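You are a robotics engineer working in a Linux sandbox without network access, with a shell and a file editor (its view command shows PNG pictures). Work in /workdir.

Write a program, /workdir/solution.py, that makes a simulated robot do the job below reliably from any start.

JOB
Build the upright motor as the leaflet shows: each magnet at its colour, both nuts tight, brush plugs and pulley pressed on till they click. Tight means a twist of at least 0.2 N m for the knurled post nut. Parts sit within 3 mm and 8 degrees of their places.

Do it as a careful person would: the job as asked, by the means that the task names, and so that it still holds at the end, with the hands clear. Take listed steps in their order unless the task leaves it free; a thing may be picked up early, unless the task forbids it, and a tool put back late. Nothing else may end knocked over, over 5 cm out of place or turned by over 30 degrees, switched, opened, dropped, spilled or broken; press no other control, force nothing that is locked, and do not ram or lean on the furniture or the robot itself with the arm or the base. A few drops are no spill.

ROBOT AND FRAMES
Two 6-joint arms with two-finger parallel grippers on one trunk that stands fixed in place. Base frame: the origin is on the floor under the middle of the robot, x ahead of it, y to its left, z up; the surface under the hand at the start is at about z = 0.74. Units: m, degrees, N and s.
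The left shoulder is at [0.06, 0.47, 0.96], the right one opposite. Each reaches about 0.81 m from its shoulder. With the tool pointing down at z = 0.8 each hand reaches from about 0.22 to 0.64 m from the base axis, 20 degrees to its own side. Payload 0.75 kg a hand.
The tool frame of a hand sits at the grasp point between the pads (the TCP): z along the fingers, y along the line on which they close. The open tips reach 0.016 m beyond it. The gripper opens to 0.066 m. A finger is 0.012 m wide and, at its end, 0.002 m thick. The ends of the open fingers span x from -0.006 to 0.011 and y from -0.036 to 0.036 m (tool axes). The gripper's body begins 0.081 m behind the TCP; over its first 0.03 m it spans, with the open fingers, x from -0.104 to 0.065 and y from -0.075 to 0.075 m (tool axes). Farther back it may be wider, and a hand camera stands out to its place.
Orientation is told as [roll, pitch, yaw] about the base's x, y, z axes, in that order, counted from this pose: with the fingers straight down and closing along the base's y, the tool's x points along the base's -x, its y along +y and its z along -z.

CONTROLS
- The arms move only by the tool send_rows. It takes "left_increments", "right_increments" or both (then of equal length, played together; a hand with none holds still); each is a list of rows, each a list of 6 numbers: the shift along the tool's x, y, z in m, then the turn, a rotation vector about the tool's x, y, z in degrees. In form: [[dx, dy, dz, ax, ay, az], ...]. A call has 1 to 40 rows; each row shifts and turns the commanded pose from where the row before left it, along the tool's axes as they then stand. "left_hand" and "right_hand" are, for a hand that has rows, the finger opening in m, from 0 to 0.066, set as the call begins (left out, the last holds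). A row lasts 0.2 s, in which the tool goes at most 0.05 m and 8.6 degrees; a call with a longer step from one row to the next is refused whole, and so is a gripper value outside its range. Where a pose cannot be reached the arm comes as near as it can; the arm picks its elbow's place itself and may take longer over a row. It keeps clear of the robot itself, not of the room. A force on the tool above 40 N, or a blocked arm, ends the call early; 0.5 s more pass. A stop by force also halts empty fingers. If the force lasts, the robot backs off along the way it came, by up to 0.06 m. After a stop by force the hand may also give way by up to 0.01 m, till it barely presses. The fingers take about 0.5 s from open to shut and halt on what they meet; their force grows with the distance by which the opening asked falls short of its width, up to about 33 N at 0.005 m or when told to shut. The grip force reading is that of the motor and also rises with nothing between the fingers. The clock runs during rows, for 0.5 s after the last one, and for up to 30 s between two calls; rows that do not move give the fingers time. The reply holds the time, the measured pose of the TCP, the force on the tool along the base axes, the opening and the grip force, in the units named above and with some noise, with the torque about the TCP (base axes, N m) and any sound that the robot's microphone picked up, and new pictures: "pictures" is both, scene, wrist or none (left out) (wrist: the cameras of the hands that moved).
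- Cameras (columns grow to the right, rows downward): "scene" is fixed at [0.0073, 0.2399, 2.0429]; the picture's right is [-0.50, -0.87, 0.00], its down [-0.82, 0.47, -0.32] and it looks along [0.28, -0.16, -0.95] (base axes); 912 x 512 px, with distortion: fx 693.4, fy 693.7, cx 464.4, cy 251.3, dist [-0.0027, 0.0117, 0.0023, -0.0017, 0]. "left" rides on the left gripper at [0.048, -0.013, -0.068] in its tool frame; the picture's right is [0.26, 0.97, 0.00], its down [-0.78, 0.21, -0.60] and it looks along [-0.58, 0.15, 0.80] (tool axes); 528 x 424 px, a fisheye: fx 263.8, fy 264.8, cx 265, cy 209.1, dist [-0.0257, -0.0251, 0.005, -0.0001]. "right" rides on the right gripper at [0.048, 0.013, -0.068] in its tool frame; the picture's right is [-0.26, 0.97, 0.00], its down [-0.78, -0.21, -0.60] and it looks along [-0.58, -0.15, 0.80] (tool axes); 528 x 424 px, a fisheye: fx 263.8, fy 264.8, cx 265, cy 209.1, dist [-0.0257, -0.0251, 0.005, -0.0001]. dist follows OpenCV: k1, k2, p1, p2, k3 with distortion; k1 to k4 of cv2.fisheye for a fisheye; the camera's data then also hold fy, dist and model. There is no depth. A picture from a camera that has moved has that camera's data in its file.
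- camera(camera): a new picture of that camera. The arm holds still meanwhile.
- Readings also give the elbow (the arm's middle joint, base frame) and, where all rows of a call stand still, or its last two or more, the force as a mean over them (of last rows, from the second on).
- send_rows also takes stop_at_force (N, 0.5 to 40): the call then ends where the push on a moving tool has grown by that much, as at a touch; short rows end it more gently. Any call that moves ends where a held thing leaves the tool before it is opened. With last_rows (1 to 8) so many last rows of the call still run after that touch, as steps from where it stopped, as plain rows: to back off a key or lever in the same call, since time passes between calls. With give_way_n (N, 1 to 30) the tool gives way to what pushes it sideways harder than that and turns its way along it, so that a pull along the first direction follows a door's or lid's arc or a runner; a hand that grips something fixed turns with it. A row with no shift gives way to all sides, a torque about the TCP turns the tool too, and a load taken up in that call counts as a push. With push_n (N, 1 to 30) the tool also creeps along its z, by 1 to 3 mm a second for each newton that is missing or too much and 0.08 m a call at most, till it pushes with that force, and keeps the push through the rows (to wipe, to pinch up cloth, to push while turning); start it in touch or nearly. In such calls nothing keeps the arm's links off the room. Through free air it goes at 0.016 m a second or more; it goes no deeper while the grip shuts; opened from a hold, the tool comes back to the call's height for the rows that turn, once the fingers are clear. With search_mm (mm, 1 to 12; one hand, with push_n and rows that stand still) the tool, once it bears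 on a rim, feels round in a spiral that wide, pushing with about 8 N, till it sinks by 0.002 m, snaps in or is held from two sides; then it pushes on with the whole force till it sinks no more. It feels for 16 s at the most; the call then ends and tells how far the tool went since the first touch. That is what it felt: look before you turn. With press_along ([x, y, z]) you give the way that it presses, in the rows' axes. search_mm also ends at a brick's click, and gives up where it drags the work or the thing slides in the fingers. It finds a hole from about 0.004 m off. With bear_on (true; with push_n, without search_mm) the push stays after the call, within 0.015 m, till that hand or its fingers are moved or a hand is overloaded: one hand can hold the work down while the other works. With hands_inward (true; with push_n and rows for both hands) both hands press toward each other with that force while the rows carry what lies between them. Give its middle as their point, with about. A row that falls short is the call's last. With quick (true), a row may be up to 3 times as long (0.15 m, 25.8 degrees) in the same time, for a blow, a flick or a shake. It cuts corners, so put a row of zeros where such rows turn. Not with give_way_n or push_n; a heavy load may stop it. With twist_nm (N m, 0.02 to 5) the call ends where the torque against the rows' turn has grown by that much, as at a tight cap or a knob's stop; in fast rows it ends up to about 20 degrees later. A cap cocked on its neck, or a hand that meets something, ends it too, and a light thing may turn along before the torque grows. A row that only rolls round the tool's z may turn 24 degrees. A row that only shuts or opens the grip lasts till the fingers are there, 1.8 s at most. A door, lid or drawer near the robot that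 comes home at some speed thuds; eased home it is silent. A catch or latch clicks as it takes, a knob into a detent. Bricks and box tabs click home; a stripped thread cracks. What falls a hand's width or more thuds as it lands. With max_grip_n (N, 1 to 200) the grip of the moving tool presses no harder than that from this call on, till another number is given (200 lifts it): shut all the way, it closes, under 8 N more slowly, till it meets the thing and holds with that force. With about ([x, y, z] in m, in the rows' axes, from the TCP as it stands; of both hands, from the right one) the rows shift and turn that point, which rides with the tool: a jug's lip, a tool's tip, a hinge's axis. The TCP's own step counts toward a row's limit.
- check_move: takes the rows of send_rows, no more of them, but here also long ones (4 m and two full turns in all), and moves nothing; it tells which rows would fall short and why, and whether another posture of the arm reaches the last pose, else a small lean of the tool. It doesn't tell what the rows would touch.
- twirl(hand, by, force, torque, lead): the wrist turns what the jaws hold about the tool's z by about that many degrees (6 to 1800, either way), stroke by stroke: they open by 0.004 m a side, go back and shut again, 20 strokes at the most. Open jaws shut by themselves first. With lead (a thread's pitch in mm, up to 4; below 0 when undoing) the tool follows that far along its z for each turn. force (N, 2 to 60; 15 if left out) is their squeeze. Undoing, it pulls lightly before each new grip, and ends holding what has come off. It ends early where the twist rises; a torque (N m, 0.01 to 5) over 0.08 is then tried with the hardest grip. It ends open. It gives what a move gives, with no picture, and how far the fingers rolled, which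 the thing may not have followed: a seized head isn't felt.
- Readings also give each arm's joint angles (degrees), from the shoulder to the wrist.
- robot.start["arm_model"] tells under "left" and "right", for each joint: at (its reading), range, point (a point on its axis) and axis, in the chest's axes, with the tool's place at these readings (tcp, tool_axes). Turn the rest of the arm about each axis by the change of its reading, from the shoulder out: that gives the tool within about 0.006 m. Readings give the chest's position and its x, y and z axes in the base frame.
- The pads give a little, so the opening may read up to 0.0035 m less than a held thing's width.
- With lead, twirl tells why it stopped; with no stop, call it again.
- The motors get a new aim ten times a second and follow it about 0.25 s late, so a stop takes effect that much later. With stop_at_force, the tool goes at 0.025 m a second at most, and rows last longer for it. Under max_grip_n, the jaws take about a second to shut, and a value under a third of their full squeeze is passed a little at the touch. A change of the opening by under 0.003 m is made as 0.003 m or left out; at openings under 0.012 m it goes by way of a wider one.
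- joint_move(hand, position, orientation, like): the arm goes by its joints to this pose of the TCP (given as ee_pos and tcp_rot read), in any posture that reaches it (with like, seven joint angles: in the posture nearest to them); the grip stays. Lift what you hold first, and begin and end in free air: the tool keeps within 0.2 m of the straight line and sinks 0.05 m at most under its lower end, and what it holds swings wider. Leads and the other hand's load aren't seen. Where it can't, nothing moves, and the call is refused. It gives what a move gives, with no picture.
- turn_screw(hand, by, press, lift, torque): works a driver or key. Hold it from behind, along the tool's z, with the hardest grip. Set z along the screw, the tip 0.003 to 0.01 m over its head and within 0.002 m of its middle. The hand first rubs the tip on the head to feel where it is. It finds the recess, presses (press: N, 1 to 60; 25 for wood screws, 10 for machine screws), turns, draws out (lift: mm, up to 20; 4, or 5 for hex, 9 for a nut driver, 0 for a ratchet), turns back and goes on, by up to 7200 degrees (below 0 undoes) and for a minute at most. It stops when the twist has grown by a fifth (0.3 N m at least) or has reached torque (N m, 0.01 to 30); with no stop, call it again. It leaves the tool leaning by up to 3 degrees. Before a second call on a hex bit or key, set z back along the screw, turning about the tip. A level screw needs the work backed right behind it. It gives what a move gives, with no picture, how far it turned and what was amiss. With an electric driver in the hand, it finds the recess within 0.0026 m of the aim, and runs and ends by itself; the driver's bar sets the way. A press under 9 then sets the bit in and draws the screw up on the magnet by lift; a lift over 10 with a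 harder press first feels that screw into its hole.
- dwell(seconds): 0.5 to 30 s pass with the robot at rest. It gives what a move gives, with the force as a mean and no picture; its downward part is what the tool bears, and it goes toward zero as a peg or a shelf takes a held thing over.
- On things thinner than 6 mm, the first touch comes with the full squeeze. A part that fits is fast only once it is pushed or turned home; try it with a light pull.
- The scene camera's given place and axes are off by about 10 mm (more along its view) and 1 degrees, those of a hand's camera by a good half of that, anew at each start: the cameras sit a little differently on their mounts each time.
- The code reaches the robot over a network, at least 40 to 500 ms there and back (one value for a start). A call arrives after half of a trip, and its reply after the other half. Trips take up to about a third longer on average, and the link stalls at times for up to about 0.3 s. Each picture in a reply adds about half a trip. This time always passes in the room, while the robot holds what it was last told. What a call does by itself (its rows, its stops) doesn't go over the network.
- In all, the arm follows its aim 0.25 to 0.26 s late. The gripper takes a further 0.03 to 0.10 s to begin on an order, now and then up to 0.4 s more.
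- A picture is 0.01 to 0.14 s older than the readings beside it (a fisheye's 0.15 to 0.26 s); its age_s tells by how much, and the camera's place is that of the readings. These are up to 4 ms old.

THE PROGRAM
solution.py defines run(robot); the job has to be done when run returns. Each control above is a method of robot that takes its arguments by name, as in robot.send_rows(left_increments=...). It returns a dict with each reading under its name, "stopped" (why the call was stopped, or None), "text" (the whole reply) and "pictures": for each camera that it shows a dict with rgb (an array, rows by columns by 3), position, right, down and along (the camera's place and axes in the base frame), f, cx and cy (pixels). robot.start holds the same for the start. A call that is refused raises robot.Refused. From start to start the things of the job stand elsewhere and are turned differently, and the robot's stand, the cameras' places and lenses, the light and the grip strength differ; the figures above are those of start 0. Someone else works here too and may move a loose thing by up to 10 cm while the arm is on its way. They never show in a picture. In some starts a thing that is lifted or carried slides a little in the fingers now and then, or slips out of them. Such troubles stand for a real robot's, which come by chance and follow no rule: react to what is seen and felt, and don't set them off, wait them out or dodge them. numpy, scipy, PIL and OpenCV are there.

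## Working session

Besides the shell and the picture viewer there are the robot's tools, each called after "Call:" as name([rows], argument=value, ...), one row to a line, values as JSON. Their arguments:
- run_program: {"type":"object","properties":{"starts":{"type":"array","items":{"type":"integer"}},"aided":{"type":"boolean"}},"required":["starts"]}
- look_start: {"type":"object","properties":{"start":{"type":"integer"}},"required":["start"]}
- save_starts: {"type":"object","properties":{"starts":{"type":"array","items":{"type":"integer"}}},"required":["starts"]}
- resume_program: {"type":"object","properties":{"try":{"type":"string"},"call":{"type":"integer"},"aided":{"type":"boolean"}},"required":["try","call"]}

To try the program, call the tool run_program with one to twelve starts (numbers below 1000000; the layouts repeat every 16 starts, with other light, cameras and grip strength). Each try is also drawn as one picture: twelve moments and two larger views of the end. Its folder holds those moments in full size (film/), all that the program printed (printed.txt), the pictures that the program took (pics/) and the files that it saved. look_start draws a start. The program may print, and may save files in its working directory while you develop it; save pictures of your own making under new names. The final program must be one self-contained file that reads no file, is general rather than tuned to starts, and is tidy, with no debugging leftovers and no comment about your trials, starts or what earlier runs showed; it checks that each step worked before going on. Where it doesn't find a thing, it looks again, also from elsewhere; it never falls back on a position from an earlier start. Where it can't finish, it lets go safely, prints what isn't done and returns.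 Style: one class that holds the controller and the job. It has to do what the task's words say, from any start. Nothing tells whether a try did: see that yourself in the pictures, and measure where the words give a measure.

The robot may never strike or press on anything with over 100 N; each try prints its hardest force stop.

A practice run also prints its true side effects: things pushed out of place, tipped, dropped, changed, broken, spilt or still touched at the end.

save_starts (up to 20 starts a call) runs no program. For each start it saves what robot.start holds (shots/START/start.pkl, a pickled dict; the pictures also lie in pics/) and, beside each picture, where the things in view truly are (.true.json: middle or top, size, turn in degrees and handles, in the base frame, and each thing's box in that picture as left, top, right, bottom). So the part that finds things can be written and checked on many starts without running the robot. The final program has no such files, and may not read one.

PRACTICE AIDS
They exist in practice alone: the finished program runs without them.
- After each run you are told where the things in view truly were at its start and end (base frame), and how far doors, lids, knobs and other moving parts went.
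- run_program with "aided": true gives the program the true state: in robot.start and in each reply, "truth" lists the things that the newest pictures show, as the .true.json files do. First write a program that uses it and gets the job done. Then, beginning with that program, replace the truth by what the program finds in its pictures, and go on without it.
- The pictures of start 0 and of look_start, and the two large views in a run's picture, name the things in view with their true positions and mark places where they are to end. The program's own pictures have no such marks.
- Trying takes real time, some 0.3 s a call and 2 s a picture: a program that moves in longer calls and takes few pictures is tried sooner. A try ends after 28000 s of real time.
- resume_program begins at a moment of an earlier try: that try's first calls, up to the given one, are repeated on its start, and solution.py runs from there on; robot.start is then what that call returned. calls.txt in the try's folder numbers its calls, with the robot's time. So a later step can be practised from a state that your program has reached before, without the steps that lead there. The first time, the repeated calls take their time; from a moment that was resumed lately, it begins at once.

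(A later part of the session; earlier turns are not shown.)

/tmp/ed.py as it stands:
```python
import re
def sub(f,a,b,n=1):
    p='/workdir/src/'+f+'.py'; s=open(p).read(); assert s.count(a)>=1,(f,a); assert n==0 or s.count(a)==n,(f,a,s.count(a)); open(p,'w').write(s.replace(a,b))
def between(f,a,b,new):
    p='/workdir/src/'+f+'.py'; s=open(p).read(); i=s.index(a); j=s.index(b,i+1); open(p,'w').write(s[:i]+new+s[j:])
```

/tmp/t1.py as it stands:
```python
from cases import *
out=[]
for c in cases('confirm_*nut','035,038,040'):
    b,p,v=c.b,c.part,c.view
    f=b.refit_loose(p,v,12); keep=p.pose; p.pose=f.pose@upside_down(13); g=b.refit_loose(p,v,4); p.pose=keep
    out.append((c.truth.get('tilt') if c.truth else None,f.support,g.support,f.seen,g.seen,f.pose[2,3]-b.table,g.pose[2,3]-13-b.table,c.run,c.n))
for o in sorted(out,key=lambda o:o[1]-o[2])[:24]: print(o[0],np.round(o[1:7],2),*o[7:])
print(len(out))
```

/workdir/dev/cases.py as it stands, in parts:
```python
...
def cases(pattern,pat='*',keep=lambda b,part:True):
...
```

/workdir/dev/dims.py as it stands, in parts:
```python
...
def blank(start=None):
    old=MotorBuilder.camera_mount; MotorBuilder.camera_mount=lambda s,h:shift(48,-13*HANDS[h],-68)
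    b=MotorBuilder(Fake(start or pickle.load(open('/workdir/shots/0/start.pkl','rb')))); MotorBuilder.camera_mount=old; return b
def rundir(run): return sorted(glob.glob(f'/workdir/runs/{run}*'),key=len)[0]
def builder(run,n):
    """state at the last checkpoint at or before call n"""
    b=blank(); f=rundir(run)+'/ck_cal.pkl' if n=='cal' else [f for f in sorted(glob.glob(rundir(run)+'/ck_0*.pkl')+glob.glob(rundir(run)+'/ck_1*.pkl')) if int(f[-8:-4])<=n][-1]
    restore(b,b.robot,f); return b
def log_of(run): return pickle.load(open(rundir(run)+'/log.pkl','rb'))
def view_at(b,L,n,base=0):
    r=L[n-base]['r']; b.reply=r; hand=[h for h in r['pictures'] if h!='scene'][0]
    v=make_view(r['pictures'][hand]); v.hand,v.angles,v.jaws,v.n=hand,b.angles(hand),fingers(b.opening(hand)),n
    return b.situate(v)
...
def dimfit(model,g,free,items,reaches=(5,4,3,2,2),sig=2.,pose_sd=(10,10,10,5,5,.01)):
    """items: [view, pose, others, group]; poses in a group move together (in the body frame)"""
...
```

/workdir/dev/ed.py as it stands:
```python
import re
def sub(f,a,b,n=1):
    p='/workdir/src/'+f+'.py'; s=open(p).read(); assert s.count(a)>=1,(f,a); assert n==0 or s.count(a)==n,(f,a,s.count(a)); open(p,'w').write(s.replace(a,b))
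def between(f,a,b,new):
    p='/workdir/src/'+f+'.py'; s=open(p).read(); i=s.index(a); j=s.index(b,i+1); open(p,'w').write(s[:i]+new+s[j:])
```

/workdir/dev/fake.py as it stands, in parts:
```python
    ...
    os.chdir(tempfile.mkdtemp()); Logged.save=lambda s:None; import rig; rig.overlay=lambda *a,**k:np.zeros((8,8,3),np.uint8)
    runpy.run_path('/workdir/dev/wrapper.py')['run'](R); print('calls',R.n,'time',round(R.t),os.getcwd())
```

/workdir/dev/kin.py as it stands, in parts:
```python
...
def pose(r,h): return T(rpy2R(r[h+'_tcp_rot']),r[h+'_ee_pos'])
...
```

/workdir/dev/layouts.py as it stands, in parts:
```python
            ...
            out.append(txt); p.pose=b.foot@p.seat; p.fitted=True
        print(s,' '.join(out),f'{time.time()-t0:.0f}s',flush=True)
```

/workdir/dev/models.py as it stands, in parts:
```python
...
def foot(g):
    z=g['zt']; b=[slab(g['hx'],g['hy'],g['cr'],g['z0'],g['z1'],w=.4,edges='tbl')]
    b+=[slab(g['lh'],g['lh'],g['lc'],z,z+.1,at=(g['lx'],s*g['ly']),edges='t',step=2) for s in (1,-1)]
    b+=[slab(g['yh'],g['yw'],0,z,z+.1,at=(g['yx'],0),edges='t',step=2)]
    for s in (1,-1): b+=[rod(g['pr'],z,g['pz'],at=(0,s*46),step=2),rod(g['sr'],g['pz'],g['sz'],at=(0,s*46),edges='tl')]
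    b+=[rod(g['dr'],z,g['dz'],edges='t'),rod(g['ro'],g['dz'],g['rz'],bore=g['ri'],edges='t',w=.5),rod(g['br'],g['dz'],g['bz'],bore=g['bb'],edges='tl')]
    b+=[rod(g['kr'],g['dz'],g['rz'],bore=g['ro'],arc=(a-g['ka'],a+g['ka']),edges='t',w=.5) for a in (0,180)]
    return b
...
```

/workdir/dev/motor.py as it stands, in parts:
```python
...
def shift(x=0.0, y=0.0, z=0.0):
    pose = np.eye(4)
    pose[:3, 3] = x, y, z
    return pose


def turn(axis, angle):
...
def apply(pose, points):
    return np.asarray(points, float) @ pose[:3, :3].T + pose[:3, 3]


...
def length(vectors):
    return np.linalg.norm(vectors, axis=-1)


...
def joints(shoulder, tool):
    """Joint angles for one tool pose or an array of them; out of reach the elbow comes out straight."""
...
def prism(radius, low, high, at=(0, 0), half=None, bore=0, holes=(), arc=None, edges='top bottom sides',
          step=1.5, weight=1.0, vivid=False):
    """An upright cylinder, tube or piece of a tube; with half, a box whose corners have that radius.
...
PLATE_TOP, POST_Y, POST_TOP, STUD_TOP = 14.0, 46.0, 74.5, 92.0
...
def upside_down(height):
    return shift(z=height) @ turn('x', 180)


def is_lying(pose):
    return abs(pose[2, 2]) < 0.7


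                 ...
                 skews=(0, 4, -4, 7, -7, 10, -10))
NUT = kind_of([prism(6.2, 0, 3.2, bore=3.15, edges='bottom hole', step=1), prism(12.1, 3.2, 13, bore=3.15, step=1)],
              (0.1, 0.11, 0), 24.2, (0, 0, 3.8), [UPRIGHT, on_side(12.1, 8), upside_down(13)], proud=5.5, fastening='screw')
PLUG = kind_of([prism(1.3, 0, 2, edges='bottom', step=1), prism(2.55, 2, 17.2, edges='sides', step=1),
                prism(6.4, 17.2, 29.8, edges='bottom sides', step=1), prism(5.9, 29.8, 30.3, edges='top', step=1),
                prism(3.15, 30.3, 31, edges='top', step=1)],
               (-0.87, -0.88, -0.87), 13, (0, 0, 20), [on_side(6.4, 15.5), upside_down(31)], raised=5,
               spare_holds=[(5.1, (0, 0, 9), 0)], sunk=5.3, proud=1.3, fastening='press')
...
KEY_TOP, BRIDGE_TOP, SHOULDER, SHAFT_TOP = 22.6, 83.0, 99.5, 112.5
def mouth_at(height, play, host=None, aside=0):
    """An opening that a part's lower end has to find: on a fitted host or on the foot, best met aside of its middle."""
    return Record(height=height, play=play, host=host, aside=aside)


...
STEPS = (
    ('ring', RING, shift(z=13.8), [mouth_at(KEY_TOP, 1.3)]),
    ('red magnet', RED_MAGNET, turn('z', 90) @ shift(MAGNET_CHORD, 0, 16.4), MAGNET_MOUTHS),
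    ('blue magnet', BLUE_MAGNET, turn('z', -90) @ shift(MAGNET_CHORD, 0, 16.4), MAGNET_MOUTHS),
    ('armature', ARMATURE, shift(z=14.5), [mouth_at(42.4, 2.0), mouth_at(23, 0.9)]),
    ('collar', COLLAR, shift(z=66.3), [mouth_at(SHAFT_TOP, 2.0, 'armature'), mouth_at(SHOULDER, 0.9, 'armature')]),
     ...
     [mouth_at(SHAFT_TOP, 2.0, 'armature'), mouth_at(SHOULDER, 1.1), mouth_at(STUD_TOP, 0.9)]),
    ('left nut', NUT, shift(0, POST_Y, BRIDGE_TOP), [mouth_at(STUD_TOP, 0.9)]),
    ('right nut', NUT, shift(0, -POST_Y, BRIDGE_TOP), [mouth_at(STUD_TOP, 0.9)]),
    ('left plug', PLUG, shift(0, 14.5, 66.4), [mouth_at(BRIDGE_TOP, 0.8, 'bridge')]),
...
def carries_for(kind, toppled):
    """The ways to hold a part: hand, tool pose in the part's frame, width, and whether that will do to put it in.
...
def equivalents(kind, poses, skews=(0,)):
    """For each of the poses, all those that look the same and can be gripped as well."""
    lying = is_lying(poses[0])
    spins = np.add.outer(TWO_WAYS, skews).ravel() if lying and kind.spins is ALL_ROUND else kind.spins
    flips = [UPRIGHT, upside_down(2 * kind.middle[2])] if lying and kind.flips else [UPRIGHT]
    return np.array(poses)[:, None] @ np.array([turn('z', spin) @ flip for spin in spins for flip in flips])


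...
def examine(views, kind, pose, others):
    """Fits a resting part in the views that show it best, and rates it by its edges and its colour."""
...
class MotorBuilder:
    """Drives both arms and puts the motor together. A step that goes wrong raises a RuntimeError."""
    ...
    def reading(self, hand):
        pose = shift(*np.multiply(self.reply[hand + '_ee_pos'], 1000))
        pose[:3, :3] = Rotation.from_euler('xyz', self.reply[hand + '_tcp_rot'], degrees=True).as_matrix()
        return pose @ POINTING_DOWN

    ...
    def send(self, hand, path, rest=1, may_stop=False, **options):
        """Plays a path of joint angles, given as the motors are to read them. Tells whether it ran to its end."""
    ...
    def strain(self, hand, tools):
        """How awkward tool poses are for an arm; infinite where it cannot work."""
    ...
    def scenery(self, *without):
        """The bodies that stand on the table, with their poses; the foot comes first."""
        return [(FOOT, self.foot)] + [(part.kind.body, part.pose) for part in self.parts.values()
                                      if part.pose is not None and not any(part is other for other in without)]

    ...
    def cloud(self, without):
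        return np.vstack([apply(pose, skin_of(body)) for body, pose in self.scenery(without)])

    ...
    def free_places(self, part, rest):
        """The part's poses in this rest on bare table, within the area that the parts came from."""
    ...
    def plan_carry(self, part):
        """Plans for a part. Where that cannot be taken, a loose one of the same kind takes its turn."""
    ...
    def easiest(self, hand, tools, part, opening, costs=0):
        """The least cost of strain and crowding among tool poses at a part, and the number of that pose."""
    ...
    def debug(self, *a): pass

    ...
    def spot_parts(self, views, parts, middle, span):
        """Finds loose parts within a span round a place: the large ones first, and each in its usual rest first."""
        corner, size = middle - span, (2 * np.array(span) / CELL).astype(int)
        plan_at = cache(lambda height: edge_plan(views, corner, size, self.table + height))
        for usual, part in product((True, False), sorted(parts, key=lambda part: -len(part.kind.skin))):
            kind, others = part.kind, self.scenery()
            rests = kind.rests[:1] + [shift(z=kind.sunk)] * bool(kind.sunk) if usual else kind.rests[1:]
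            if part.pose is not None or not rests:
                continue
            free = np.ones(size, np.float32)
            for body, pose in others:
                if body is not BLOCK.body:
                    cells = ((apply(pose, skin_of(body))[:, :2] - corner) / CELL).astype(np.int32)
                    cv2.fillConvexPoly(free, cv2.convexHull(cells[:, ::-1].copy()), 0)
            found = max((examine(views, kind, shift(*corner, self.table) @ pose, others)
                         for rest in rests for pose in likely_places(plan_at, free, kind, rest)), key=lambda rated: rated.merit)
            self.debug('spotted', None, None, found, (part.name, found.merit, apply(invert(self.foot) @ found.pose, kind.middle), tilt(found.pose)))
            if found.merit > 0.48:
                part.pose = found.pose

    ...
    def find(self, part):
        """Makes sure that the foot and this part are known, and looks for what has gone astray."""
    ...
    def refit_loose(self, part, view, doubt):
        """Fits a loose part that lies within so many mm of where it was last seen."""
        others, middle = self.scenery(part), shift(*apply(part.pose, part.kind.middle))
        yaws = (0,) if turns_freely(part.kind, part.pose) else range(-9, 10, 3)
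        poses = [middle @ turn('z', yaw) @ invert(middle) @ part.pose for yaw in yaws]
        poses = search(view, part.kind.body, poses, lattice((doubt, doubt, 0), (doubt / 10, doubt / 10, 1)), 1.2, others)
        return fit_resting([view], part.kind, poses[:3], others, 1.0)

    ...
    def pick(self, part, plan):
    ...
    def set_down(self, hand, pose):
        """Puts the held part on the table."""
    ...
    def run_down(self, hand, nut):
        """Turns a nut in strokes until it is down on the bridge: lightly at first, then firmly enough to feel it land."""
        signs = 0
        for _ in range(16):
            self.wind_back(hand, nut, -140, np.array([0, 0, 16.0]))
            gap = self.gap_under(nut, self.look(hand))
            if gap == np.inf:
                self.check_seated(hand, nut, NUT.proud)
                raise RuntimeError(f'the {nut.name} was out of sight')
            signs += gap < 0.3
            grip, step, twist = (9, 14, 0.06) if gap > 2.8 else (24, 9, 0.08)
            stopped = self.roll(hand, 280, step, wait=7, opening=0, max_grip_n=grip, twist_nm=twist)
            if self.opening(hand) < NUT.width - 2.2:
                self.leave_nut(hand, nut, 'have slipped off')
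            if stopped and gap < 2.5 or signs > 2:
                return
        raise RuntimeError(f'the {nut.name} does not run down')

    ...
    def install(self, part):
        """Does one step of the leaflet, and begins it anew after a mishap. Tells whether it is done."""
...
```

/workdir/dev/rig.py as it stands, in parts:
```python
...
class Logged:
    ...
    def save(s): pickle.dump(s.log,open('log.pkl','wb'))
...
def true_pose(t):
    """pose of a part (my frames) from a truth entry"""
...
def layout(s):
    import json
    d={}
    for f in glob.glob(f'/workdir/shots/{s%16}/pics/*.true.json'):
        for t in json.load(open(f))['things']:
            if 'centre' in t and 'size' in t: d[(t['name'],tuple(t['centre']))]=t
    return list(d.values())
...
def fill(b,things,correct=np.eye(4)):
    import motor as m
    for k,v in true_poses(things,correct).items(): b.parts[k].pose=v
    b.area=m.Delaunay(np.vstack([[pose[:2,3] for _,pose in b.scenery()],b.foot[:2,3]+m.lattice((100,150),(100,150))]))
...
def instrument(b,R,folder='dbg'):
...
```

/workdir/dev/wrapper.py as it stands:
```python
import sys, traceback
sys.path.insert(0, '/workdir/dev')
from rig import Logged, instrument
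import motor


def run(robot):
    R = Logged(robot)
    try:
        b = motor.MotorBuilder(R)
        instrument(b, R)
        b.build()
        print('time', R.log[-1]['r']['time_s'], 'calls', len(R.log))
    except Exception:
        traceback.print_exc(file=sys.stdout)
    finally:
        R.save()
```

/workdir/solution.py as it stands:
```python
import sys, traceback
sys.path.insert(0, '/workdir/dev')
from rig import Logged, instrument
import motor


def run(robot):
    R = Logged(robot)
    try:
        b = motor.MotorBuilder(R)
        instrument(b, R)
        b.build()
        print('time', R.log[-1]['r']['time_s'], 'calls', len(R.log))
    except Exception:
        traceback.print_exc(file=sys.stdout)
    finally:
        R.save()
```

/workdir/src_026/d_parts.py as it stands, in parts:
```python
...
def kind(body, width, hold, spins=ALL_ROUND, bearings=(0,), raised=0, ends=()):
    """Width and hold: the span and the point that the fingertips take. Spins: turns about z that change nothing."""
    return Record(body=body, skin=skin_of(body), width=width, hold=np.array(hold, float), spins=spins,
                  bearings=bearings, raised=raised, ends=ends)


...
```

View /workdir/v/a.png

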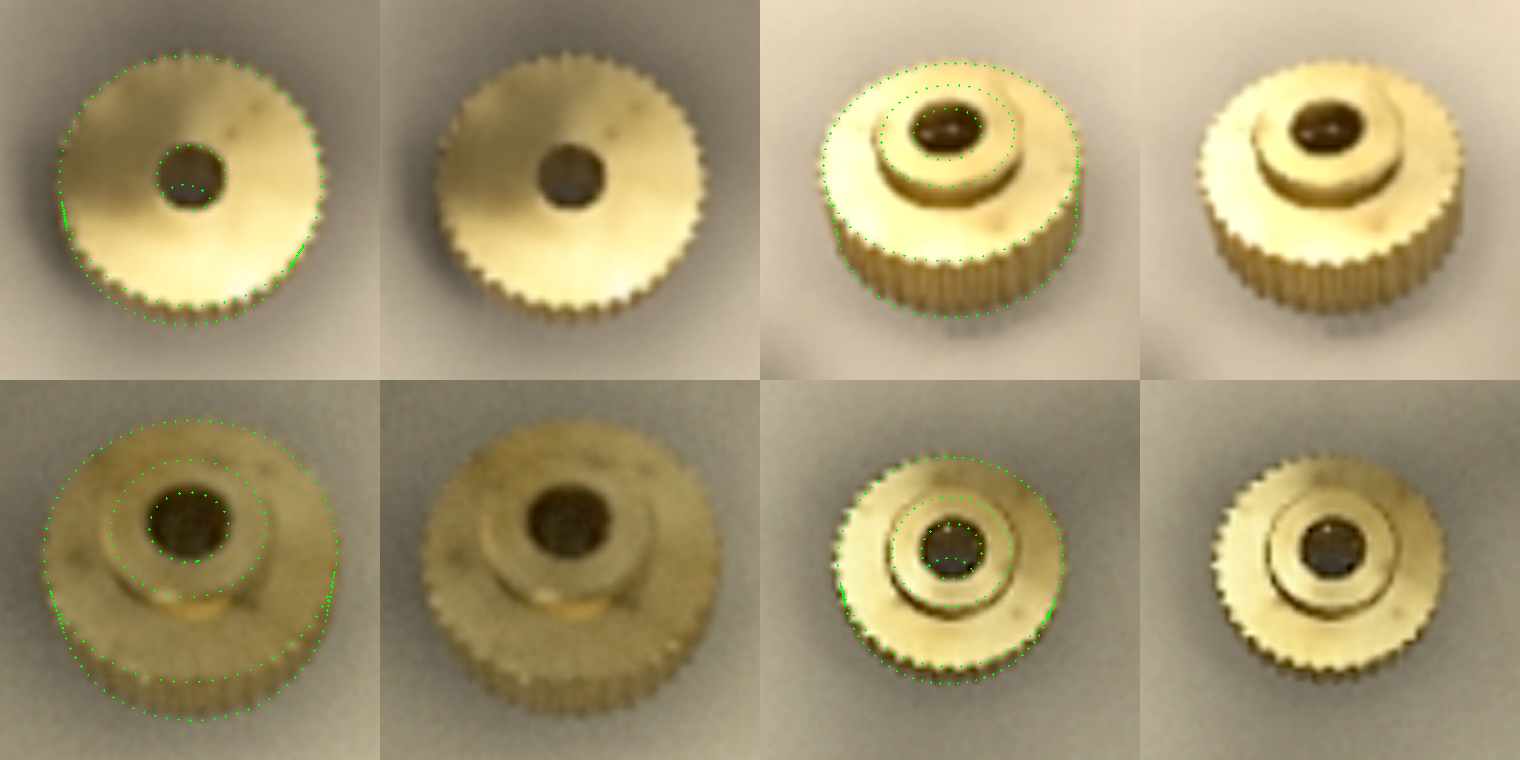

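```bash
cd /workdir && sed -n 40,53p dev/dims.py; cat > /tmp/t3.py <<'E'
from cases import *
items=[]; k=0
for c in cases('confirm_*nut','040'):
    b,p,v=c.b,c.part,c.view
    f=b.refit_loose(p,v,12); flipped=(c.run,c.n) in [('040_start105',n) for n in (486,502,483,504)]+[('040_start103',n) for n in (392,396)]
    if f.support<.6: continue
    if flipped: p.pose=f.pose@upside_down(13); f=b.refit_loose(p,v,4)
    elif k>12: continue
    k+=1; items.append([v,f.pose,b.scenery(p),len(items)])
def model(g): return [prism(g['rb'],g['z0'],g['h'],bore=g['bore'],edges='bottom hole',step=1),prism(12.1,g['h'],13,bore=g['bore'],step=1)]
print(len(items)); print(dimfit(model,dict(rb=6.6,z0=0,h=3.8,bore=3.15),['rb','z0','h','bore'],items,reaches=(4,3,3,2,2),pose_sd=(10,10,10,.1,.1,.01)))
E
./py /tmp/t3.py
```

```text
        for c in (reach,reach/2,reach/3,reach/4):
            w=w0/(1+((d-A@x)/c)**2); H=A.T@(A*w[:,None])+np.diag(pr); x=np.linalg.solve(H,A.T@(w*d)+pr*b0)
        for a,key in enumerate(free): g[key]+=x[a]
        for it in items: k=nf+6*groups.index(it[3]); it[1]=it[1]@from_six(x[k:k+6])
    sd=np.sqrt(np.diag(np.linalg.inv(H)))[:nf]*.5
    print('med res',np.median(np.abs(d-A@x)[w0>0]).round(3),{k:f'{g[k]:.2f}±{s:.2f}' for k,s in zip(free,sd)})
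def sheet(ims,cols=4,out='/workdir/v/a.png'):
    ims=list(ims); cols=min(cols,len(ims))
    while len(ims)%cols: ims.append(ims[0]*0)
    cv2.imwrite(out,np.vstack([np.hstack(ims[i:i+cols]) for i in range(0,len(ims),cols)]))
def crop(view,centre,half,out=500,gamma=.75):
    c=project(view,np.array(centre,float)); s=out/2/half
    im=cv2.warpAffine(view.lens['rgb'][:,:,::-1],np.array([[-s,0,out/2+s*c[0]],[0,-s,out/2+s*c[1]]]),(out,out),flags=cv2.INTER_CUBIC)
    return (255*(im/255.)**gamma).astype(np.uint8)
19
med res 0.237 {'rb': '6.39±0.02', 'z0': '-0.45±0.08', 'h': '3.56±0.06', 'bore': '3.20±0.01'}
None
```

```bash
cd /workdir && ./py - <<'E'
from ed import *
sub('d_parts',"prism(6.2, 0, 3.2, bore=3.15, edges='bottom hole', step=1), prism(12.1, 3.2, 13, bore=3.15, step=1)","prism(6.4, -0.3, 3.5, bore=3.2, edges='bottom hole', step=1), prism(12.1, 3.5, 13, bore=3.2, step=1)")
E
./build; ./py /tmp/t1.py | head -14; cat > /tmp/t4.py <<'E'
from dims import *
for run,ns in (('040_start103',(390,315,46)),('040_start105',(361,)),('040_start96',(46,)),('040_start99',(46,)),('038_start23',(48,341)),('035_start48',(46,)),('036_start12',(48,))):
    L=log_of(run); D=open(rundir(run)+'/debug.txt').read().split('\n')
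    for n in sorted({int(l.split()[0]) for l in D if ' spotted ' in l and 'nut' in l}):
        b=builder(run,n); prev=max([0]+[int(l.split()[0]) for l in D if 'MISHAP' in l and int(l.split()[0])<n])
        views=[view_at(b,L,k) for k in range(prev+1,n+1) if L[k]['r'].get('pictures')]
        for name in ('left nut','right nut'):
            p=b.parts[name]
            if p.pose is None or p.fitted: continue
            o=b.scenery(p); base=shift(*p.pose[:2,3],b.table)
            a=examine(views,NUT,base,o); c=examine(views,NUT,base@upside_down(13),o)
            print(run,n,name,len(views),'up %.2f down %.2f'%(a.merit,c.merit),'sup %.2f %.2f'%(a.support,c.support))
E
./py /tmp/t4.py
```

```text
None [  0.79   0.88 139.09 175.92  -3.25  -2.56] 040_start105 502
180 [  0.84   0.92 142.24 179.06  -2.45  -0.67] 040_start103 392
None [  0.78   0.86 139.71 176.58  -4.49  -3.1 ] 040_start105 483
None [  0.66   0.73 144.69 181.38  -3.11  -1.54] 040_start105 486
0 [  0.02   0.06 143.68 178.71  -0.03   0.06] 040_start101 249
None [  0.78   0.81 145.41 181.2   -3.93  -1.81] 040_start105 504
180 [  0.83   0.85 148.6  185.37  -3.39  -0.95] 040_start103 396
None [  0.95   0.81 129.78 166.75  -1.04   1.05] 040_start105 365
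0 [  0.86   0.7  137.17 174.08   0.32   1.83] 040_start103 317
0 [  0.78   0.6  138.06 174.97   0.02   1.59] 038_start23 325
0 [  0.85   0.66 136.6  173.51  -1.33  -0.17] 035_start48 367
0 [  0.73   0.54 147.73 184.53   0.3    2.66] 040_start96 437
0 [  0.81   0.61 137.44 174.38  -0.56   1.49] 035_start56 328
0 [  0.89   0.69 141.68 179.59  -0.48   1.82] 040_start100 355
040_start103 48 left nut 22 up 0.83 down 0.52 sup 0.86 0.53
040_start103 48 right nut 22 up 0.77 down 0.50 sup 0.81 0.56
040_start103 315 left nut 4 up 0.86 down 0.56 sup 0.88 0.57
040_start103 315 right nut 4 up 0.68 down 0.45 sup 0.82 0.59
040_start103 390 left nut 4 up 0.51 down 0.59 sup 0.71 0.79
040_start103 390 right nut 4 up 0.85 down 0.52 sup 0.90 0.58
040_start105 48 left nut 22 up 0.81 down 0.53 sup 0.86 0.59
040_start105 48 right nut 22 up 0.82 down 0.52 sup 0.85 0.53
040_start105 315 right nut 4 up 0.79 down 0.59 sup 0.87 0.63
040_start105 361 left nut 26 up 0.83 down 0.58 sup 0.88 0.62
040_start105 361 right nut 26 up 0.51 down 0.70 sup 0.58 0.80
040_start96 46 left nut 22 up 0.81 down 0.54 sup 0.84 0.56
040_start96 46 right nut 22 up 0.75 down 0.46 sup 0.80 0.49
040_start99 46 left nut 22 up 0.85 down 0.61 sup 0.87 0.62
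040_start99 46 right nut 22 up 0.75 down 0.50 sup 0.77 0.53
038_start23 48 left nut 22 up 0.80 down 0.49 sup 0.84 0.56
038_start23 48 right nut 22 up 0.70 down 0.51 sup 0.72 0.52
038_start23 341 right nut 4 up 0.61 down 0.41 sup 0.66 0.48
035_start48 46 left nut 22 up 0.73 down 0.44 sup 0.77 0.47
035_start48 46 right nut 22 up 0.67 down 0.44 sup 0.71 0.47
036_start12 48 left nut 22 up 0.78 down 0.50 sup 0.80 0.52
036_start12 48 right nut 22 up 0.67 down 0.32 sup 0.80 0.45
```

```bash
cd /workdir && ./py - <<'E'
from ed import *
sub('f_seeing',"            rests = kind.rests[:1] + [shift(z=kind.sunk)] * bool(kind.sunk) if usual else kind.rests[1:]\n",
"            rests = [rest for rest in kind.rests if usual == (is_lying(rest) == is_lying(kind.rests[0]))]\n            rests += [shift(z=kind.sunk)] * bool(usual and kind.sunk)\n")
sub('f_seeing','the large ones first, and each in its usual rest first.','the large ones first, and each standing or lying as usual first.')
sub('d_parts',"shift(0, POST_Y, BRIDGE_TOP), [mouth_at(STUD_TOP, 0.9)]","shift(0, POST_Y, BRIDGE_TOP), [mouth_at(STUD_TOP + 0.8, 0.9)]")
sub('d_parts',"shift(0, -POST_Y, BRIDGE_TOP), [mouth_at(STUD_TOP, 0.9)]","shift(0, -POST_Y, BRIDGE_TOP), [mouth_at(STUD_TOP + 0.8, 0.9)]")
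sub('g_handling',"""        signs = 0
        for _ in range(16):""","""        arm, signs = self.arms[hand], 0
        for _ in range(16):""")
sub('g_handling',"""            signs += gap < 0.3
""","""            signs += gap < 0.3
            upward = arm.command[2, 3] - self.reading(hand)[2, 3] - 2.5
            if gap > NUT.proud - 1 and upward > 0:  # a nut that is not yet on its thread would rise with the arm
                self.send(hand, [joints(arm.shoulder, shift(z=-upward) @ arm.command)])
""")
E
grep -n "STUD_TOP" src/*.py | head; cat > dev/drops.py <<'E'
import sys, traceback
sys.path.insert(0, '/workdir/dev')
from rig import Logged, instrument, np
import motor as m

NAMES = ['left nut', 'right nut', 'ring', 'red magnet', 'blue magnet']
TIP = {'left nut': 'down', 'right nut': 'side', 'red magnet': 'side', 'blue magnet': 'side2'}


def upset(b, part):
    """lays a part down another way up by the program's own handling, then forgets where it is"""
    how = TIP[part.name]
    for rest in {'down': [part.kind.rests[1], m.upside_down(13)], 'side': [part.kind.rests[1]], 'side2': [part.kind.rests[1]]}[how]:
        carries = list(m.carries_for(part.kind, True)); places = b.free_places(part, rest); cloud = b.cloud(part)
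        starts = m.equivalents(part.kind, [part.pose], range(-32, 33, 8))[0]; ends = m.equivalents(part.kind, places).reshape(-1, 4, 4); best = (np.inf,)
        for c in carries:
            if not c.exact: continue
            s = b.strain(c.hand, starts @ c.grip); e = b.strain(c.hand, ends @ c.grip)
            if s.min() + e.min() < best[0]:
                (cs, i), (ce, j) = b.easiest(c.hand, starts @ c.grip, part, c.width + 8), b.easiest(c.hand, ends @ c.grip, part, c.width + 8)
                if cs + ce < best[0]: best = (cs + ce, c, starts[i], ends[j])
        plan = best[1]; plan.start, plan.end = best[2:]
        b.debug('UPSET', None, None, None, (part.name, best[0]))
        b.pick(part, plan); b.set_down(plan.hand, plan.end); part.failures.clear()
    part.last_seen, part.pose = part.pose, None


def run(robot):
    R = Logged(robot)
    try:
        b = m.MotorBuilder(R); instrument(b, R); b.screw_down = lambda nut: None
        for name in NAMES:
            part = b.parts[name]
            if name in TIP:
                try: b.find(part); upset(b, part)
                except RuntimeError as e: print('upset failed', name, e); b.debug('MISHAP', None, None, None, e)
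            if not b.install(part): print(name, 'FAILED'); part.fitted = False
            else: b.debug('DONE', None, None, None, name)
            if 'nut' in name: part.done = False; part.pose = m.shift(z=5.5) @ part.pose if part.fitted else part.pose
        print('time', R.log[-1]['r']['time_s'], 'calls', len(R.log))
    except Exception:
        traceback.print_exc(file=sys.stdout)
    finally:
        R.save()
E
./build; cat dev/fake.py
```

```text
src/b_shapes.py:177:PLATE_TOP, POST_Y, POST_TOP, STUD_TOP = 14.0, 46.0, 74.5, 92.0
src/d_parts.py:94:     [mouth_at(SHAFT_TOP, 2.0, 'armature'), mouth_at(SHOULDER, 1.1), mouth_at(STUD_TOP, 0.9)]),
src/d_parts.py:95:    ('left nut', NUT, shift(0, POST_Y, BRIDGE_TOP), [mouth_at(STUD_TOP + 0.8, 0.9)]),
src/d_parts.py:96:    ('right nut', NUT, shift(0, -POST_Y, BRIDGE_TOP), [mouth_at(STUD_TOP + 0.8, 0.9)]),
"""kinematic stand-in for the robot, to catch Python errors: ./py dev/fake.py START"""
from rig import *
import motor as m, sys, runpy, tempfile
class Ideal:
    class Refused(Exception): pass
    def __init__(s,n):
        s.start=pickle.load(open(f'/workdir/shots/{n}/start.pkl','rb')); s.start['truth']=layout(n); s.b=m.MotorBuilder(s); s.pose={h:s.b.reading(h) for h in m.HANDS}; s.w={h:.066 for h in m.HANDS}; s.t=0; s.n=0; s.twists=0; s.width=0
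    def send_rows(s,**k):
        r=dict(s.start); r['stopped']=None; r['text']='x'; s.n+=1
        for h in m.HANDS:
            rows=k.get(h+'_increments')
            if rows is not None:
                assert 1<=len(rows)<=40,len(rows); s.t+=.2*len(rows)+.8
                for row in rows:
                    row=np.array(row,float); assert m.length(row[:3])<=.05 and (m.length(row[3:])<=8.6 or (not row[:5].any() and abs(row[5])<=24)),row
                    s.pose[h]=s.pose[h]@m.from_six(row*[1e3,1e3,1e3,1,1,1])
                    if m.length(m.apply(s.pose[h],[0,0,-m.WRIST_TO_TCP])-s.b.arms[h].shoulder)>602: print('REACH',s.n)
                    q=m.joints(s.b.arms[h].shoulder,s.pose[h])
                    if abs(q[5])>178 or q[4]<10 or q[4]>125 or abs(q[3])>170: print('JOINT',s.n,q)
            if h+'_hand' in k: assert 0<=k[h+'_hand']<=.066; s.w[h]=k[h+'_hand'] or s.width/1e3
            r[h+'_ee_pos']=s.pose[h][:3,3]/1e3; r[h+'_tcp_rot']=m.Rotation.from_matrix((s.pose[h]@m.POINTING_DOWN)[:3,:3]).as_euler('xyz',degrees=True); r[h+'_gripper_width']=s.w[h]
        if k.get("twist_nm",.1)!=.1:
            s.twists+=1
            if s.twists%3==0 or k['twist_nm']>.2: r['stopped']='the torque grew'
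        s.hard=k.get('max_grip_n',s.hard)
        for h in m.HANDS: r[h+'_torque']=[0,0,.1+.35*(s.w[h]<.03 and s.hard==200)]
        r['time_s']=s.t
        if s.click: r['heard']='snap'; s.click=False
        return r
    click=False; hard=0
if __name__=='__main__':
    n=int(sys.argv[1]); foot=true_pose([t for t in layout(n) if 'foot' in t['name']][0])
    ok=lambda pose:m.Record(pose=pose,support=.9,seen=200.)
    m.fit=lambda views,body,pose,*a,**k:ok(k.get('prior') if k.get('prior') is not None else pose); m.search=lambda view,body,poses,*a,**k:[poses[len(poses)//2]]; m.spot_motor=lambda *a:ok(foot)
    m.locate_camera=lambda picture,nominal,opening:nominal
    R=Ideal(n); B=m.MotorBuilder
    B.spot_parts=lambda b,*a:fill(b,layout(n))
    def hook(name,f):
        old=getattr(B,name); setattr(B,name,lambda b,*a,**k:(f(b,*a),old(b,*a,**k))[1])
    hook('pick',lambda b,p,plan:setattr(R,'width',plan.width-1)); hook('press',lambda b,*a:setattr(R,'click',True))
    os.chdir(tempfile.mkdtemp()); Logged.save=lambda s:None; import rig; rig.overlay=lambda *a,**k:np.zeros((8,8,3),np.uint8)
    runpy.run_path('/workdir/dev/wrapper.py')['run'](R); print('calls',R.n,'time',round(R.t),os.getcwd())
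```

```bash
cd /workdir && sed -i "s#runpy.run_path('/workdir/dev/wrapper.py')#runpy.run_path('/workdir/dev/'+(sys.argv[2:]+['wrapper'])[0]+'.py')#" dev/fake.py && sed -i "s/^NAMES = .*/NAMES = ['ring', 'red magnet', 'blue magnet', 'left nut', 'right nut']/" dev/drops.py && sed -i "s/TIP = .*/TIP = {'left nut': 'down', 'right nut': 'side', 'red magnet': 'side'}/" dev/drops.py && time ./py dev/fake.py 3 drops 2>&1 | tail; ./py dev/fake.py 7 drops 2>&1 | tail -4; cp dev/drops.py solution.py
```

```text
time 707.8000000000009 calls 269
calls 268 time 708 /tmp/tmp9czzu50v
    plan = best[1]; plan.start, plan.end = best[2:]
           ~~~~^^^
IndexError: tuple index out of range
calls 69 time 205 /tmp/tmpt6i8lamc
real	0m5.646s
user	0m5.449s
sys	0m0.142s
```

```bash
cd /workdir && sed -i "s/        plan = best\[1\]; plan.start/        if best[0] == np.inf: raise RuntimeError('no way to upset it')\n        plan = best[1]; plan.start/" dev/drops.py && for n in 7 0 5 9; do ./py dev/fake.py $n drops 2>&1 | tail -4; done; cp dev/drops.py solution.py
```

```text
upset failed red magnet no way to upset it
upset failed left nut no way to upset it
time 546.0000000000007 calls 210
calls 209 time 546 /tmp/tmpkydkcdjx
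upset failed red magnet no way to upset it
upset failed left nut no way to upset it
time 516.0000000000003 calls 210
calls 209 time 516 /tmp/tmp7x0un9wr
upset failed red magnet no way to upset it
time 670.6000000000007 calls 255
calls 254 time 671 /tmp/tmp4abz145d
time 717.4000000000008 calls 266
calls 265 time 717 /tmp/tmp1h1_fd_o
```

```bash
cd /workdir && cat dev/randplans.py; cat > dev/toppled.py <<'E'
"""toppled.py N NAME...: share of random places and rests from which the planner gets a part to its seat"""
from dims import *
import time
rng=np.random.default_rng(1); N=int(sys.argv[1]); names=[s[0] for s in STEPS]
for name in sys.argv[2:]:
    name=name.replace('_',' '); kind=[s[1] for s in STEPS if s[0]==name][0]
    for ri,rest in enumerate(kind.rests):
        if ri==0 and kind is not PLUG: continue
        res=[]; t0=time.time()
        for i in range(N):
            n=int(rng.integers(16)); b=blank(); things=layout(n); b.foot=true_pose([t for t in things if 'foot' in t['name']][0]); fill(b,things)
            for k in names[:names.index(name)]: p=b.parts[k]; p.pose=b.foot@p.seat; p.fitted=p.done=True
            part=b.parts[name]; home=part.pose[:2,3].copy()
            for k in names[names.index(name)+1:]:
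                if b.parts[k].kind is kind: b.parts[k].fitted=True
            cloud=KDTree(b.cloud(part)[:,:2]); r=length(apply(rest,kind.skin)[:,:2]).max()
            while True:
                at=home+rng.uniform()*(b.foot[:2,3]-home)+rng.normal(0,30,2)
                if cloud.query(at)[0]>r+3: break
            part.pose=shift(*at,b.table)@turn('z',rng.uniform(0,360))@rest; steps=0
            try:
                while steps<4:
                    plan=b.plan_carry(part); steps+=1
                    if plan.seat is not None: break
                    part.pose=plan.end@plan.swing
                res.append(str(steps))
            except RuntimeError: res.append(f'X{steps}(L{n} {at[0]:.0f},{at[1]:.0f} gap {cloud.query(at)[0]-r:.0f})')
        print(name,ri,*res,f'{time.time()-t0:.0f}s',flush=True)
E
(./py dev/toppled.py 14 left_nut collar pulley > /tmp/o1.txt 2>&1 &  ./py dev/toppled.py 14 red_magnet armature ring left_plug > /tmp/o2.txt 2>&1; wait); cat /tmp/o1.txt /tmp/o2.txt
```

```text
"""randplans.py SEED N: planner on shuffled layouts"""
from dims import *
import collections
rng=np.random.default_rng(int(sys.argv[1])); LAY=[layout(s) for s in range(16)]; stat=collections.defaultdict(list)
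FT=[true_pose([t for t in T if 'foot' in t['name']][0]) for T in LAY]; PO=[true_poses(T) for T in LAY]
for it in range(int(sys.argv[2])):
    s=rng.integers(16); b=blank(); b.foot=shift(*rng.uniform(-9,9,2))@FT[s]; last=[]
    b.debug=lambda *a: last.append(sum(c for _,c in a[4][1])+5*(len(a[4][1])/2-1))
    b.parts['parts block'].pose=shift(*b.foot[:2,3]+(135,-100),740)
    for p in list(b.parts.values())[:11]:
        while True:
            k=rng.integers(16)
            if p.name not in PO[k] or PO[k][p.name][2,3]>750: continue
            mid=apply(PO[k][p.name],p.kind.middle)[:2]-FT[k][:2,3]+b.foot[:2,3]+rng.normal(0,20,2)
            pose=shift(*mid,740)@turn('z',rng.uniform(0,360))@p.kind.rests[0]
            if 235<mid[0]<670 and abs(mid[1])<390 and min(length(mid-a.shoulder[:2]) for a in b.arms.values())<690 and KDTree(b.cloud(p)[:,:2]).query(apply(pose,p.kind.skin)[:,:2])[0].min()>25: break
        p.pose=pose
    b.area=Delaunay(np.vstack([[pose[:2,3] for _,pose in b.scenery()],b.foot[:2,3]+lattice((100,150),(100,150))])); t0=time.time()
    for p in list(b.parts.values())[:11]:
        where=(apply(p.pose,p.kind.middle)[:2].round(),round(heading(p.pose[:2,2 if is_lying(p.pose) else 0])),b.foot[:2,3].round()); n=0
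        for k in range(4):
            try: pl=b.plan_carry(p)
            except RuntimeError: n=9; print('FAIL',it,p.name,k,*where,flush=True); break
            n+=1
            if pl.seat is not None: break
            p.pose=pl.end
        stat[p.name].append(n); p.pose=b.foot@p.seat; p.fitted=True
for k,v in stat.items(): print(k,np.bincount(v,minlength=4)[1:])
left nut 1 1 1 1 1 1 1 1 1 1 1 1 1 1 1 7s
left nut 2 2 2 2 2 2 2 2 2 2 2 2 2 2 2 22s
collar 1 1 1 2 1 1 1 1 1 1 1 1 1 1 2 11s
pulley 1 1 1 1 1 1 1 1 1 1 1 1 1 1 1 7s
red magnet 1 2 2 2 2 2 2 2 2 2 2 2 2 2 2 16s
red magnet 2 1 1 1 1 1 2 1 2 2 1 2 1 1 1 9s
armature 1 1 2 1 1 1 2 1 1 1 1 1 1 1 1 3s
ring 1 1 2 1 1 1 2 1 1 1 1 1 1 1 1 2s
left plug 0 2 2 2 1 1 1 2 1 2 1 2 2 2 1 16s
left plug 1 2 2 2 2 2 2 2 2 2 2 2 2 2 2 27s
```

```bash
cd /workdir && for n in 1 2 4 6 8 10; do echo $n $(./py dev/fake.py $n drops 2>&1 | grep upset); done
```

```text
1
2 upset failed red magnet no way to upset it
4
6 upset failed left nut no way to upset it
8
10
```

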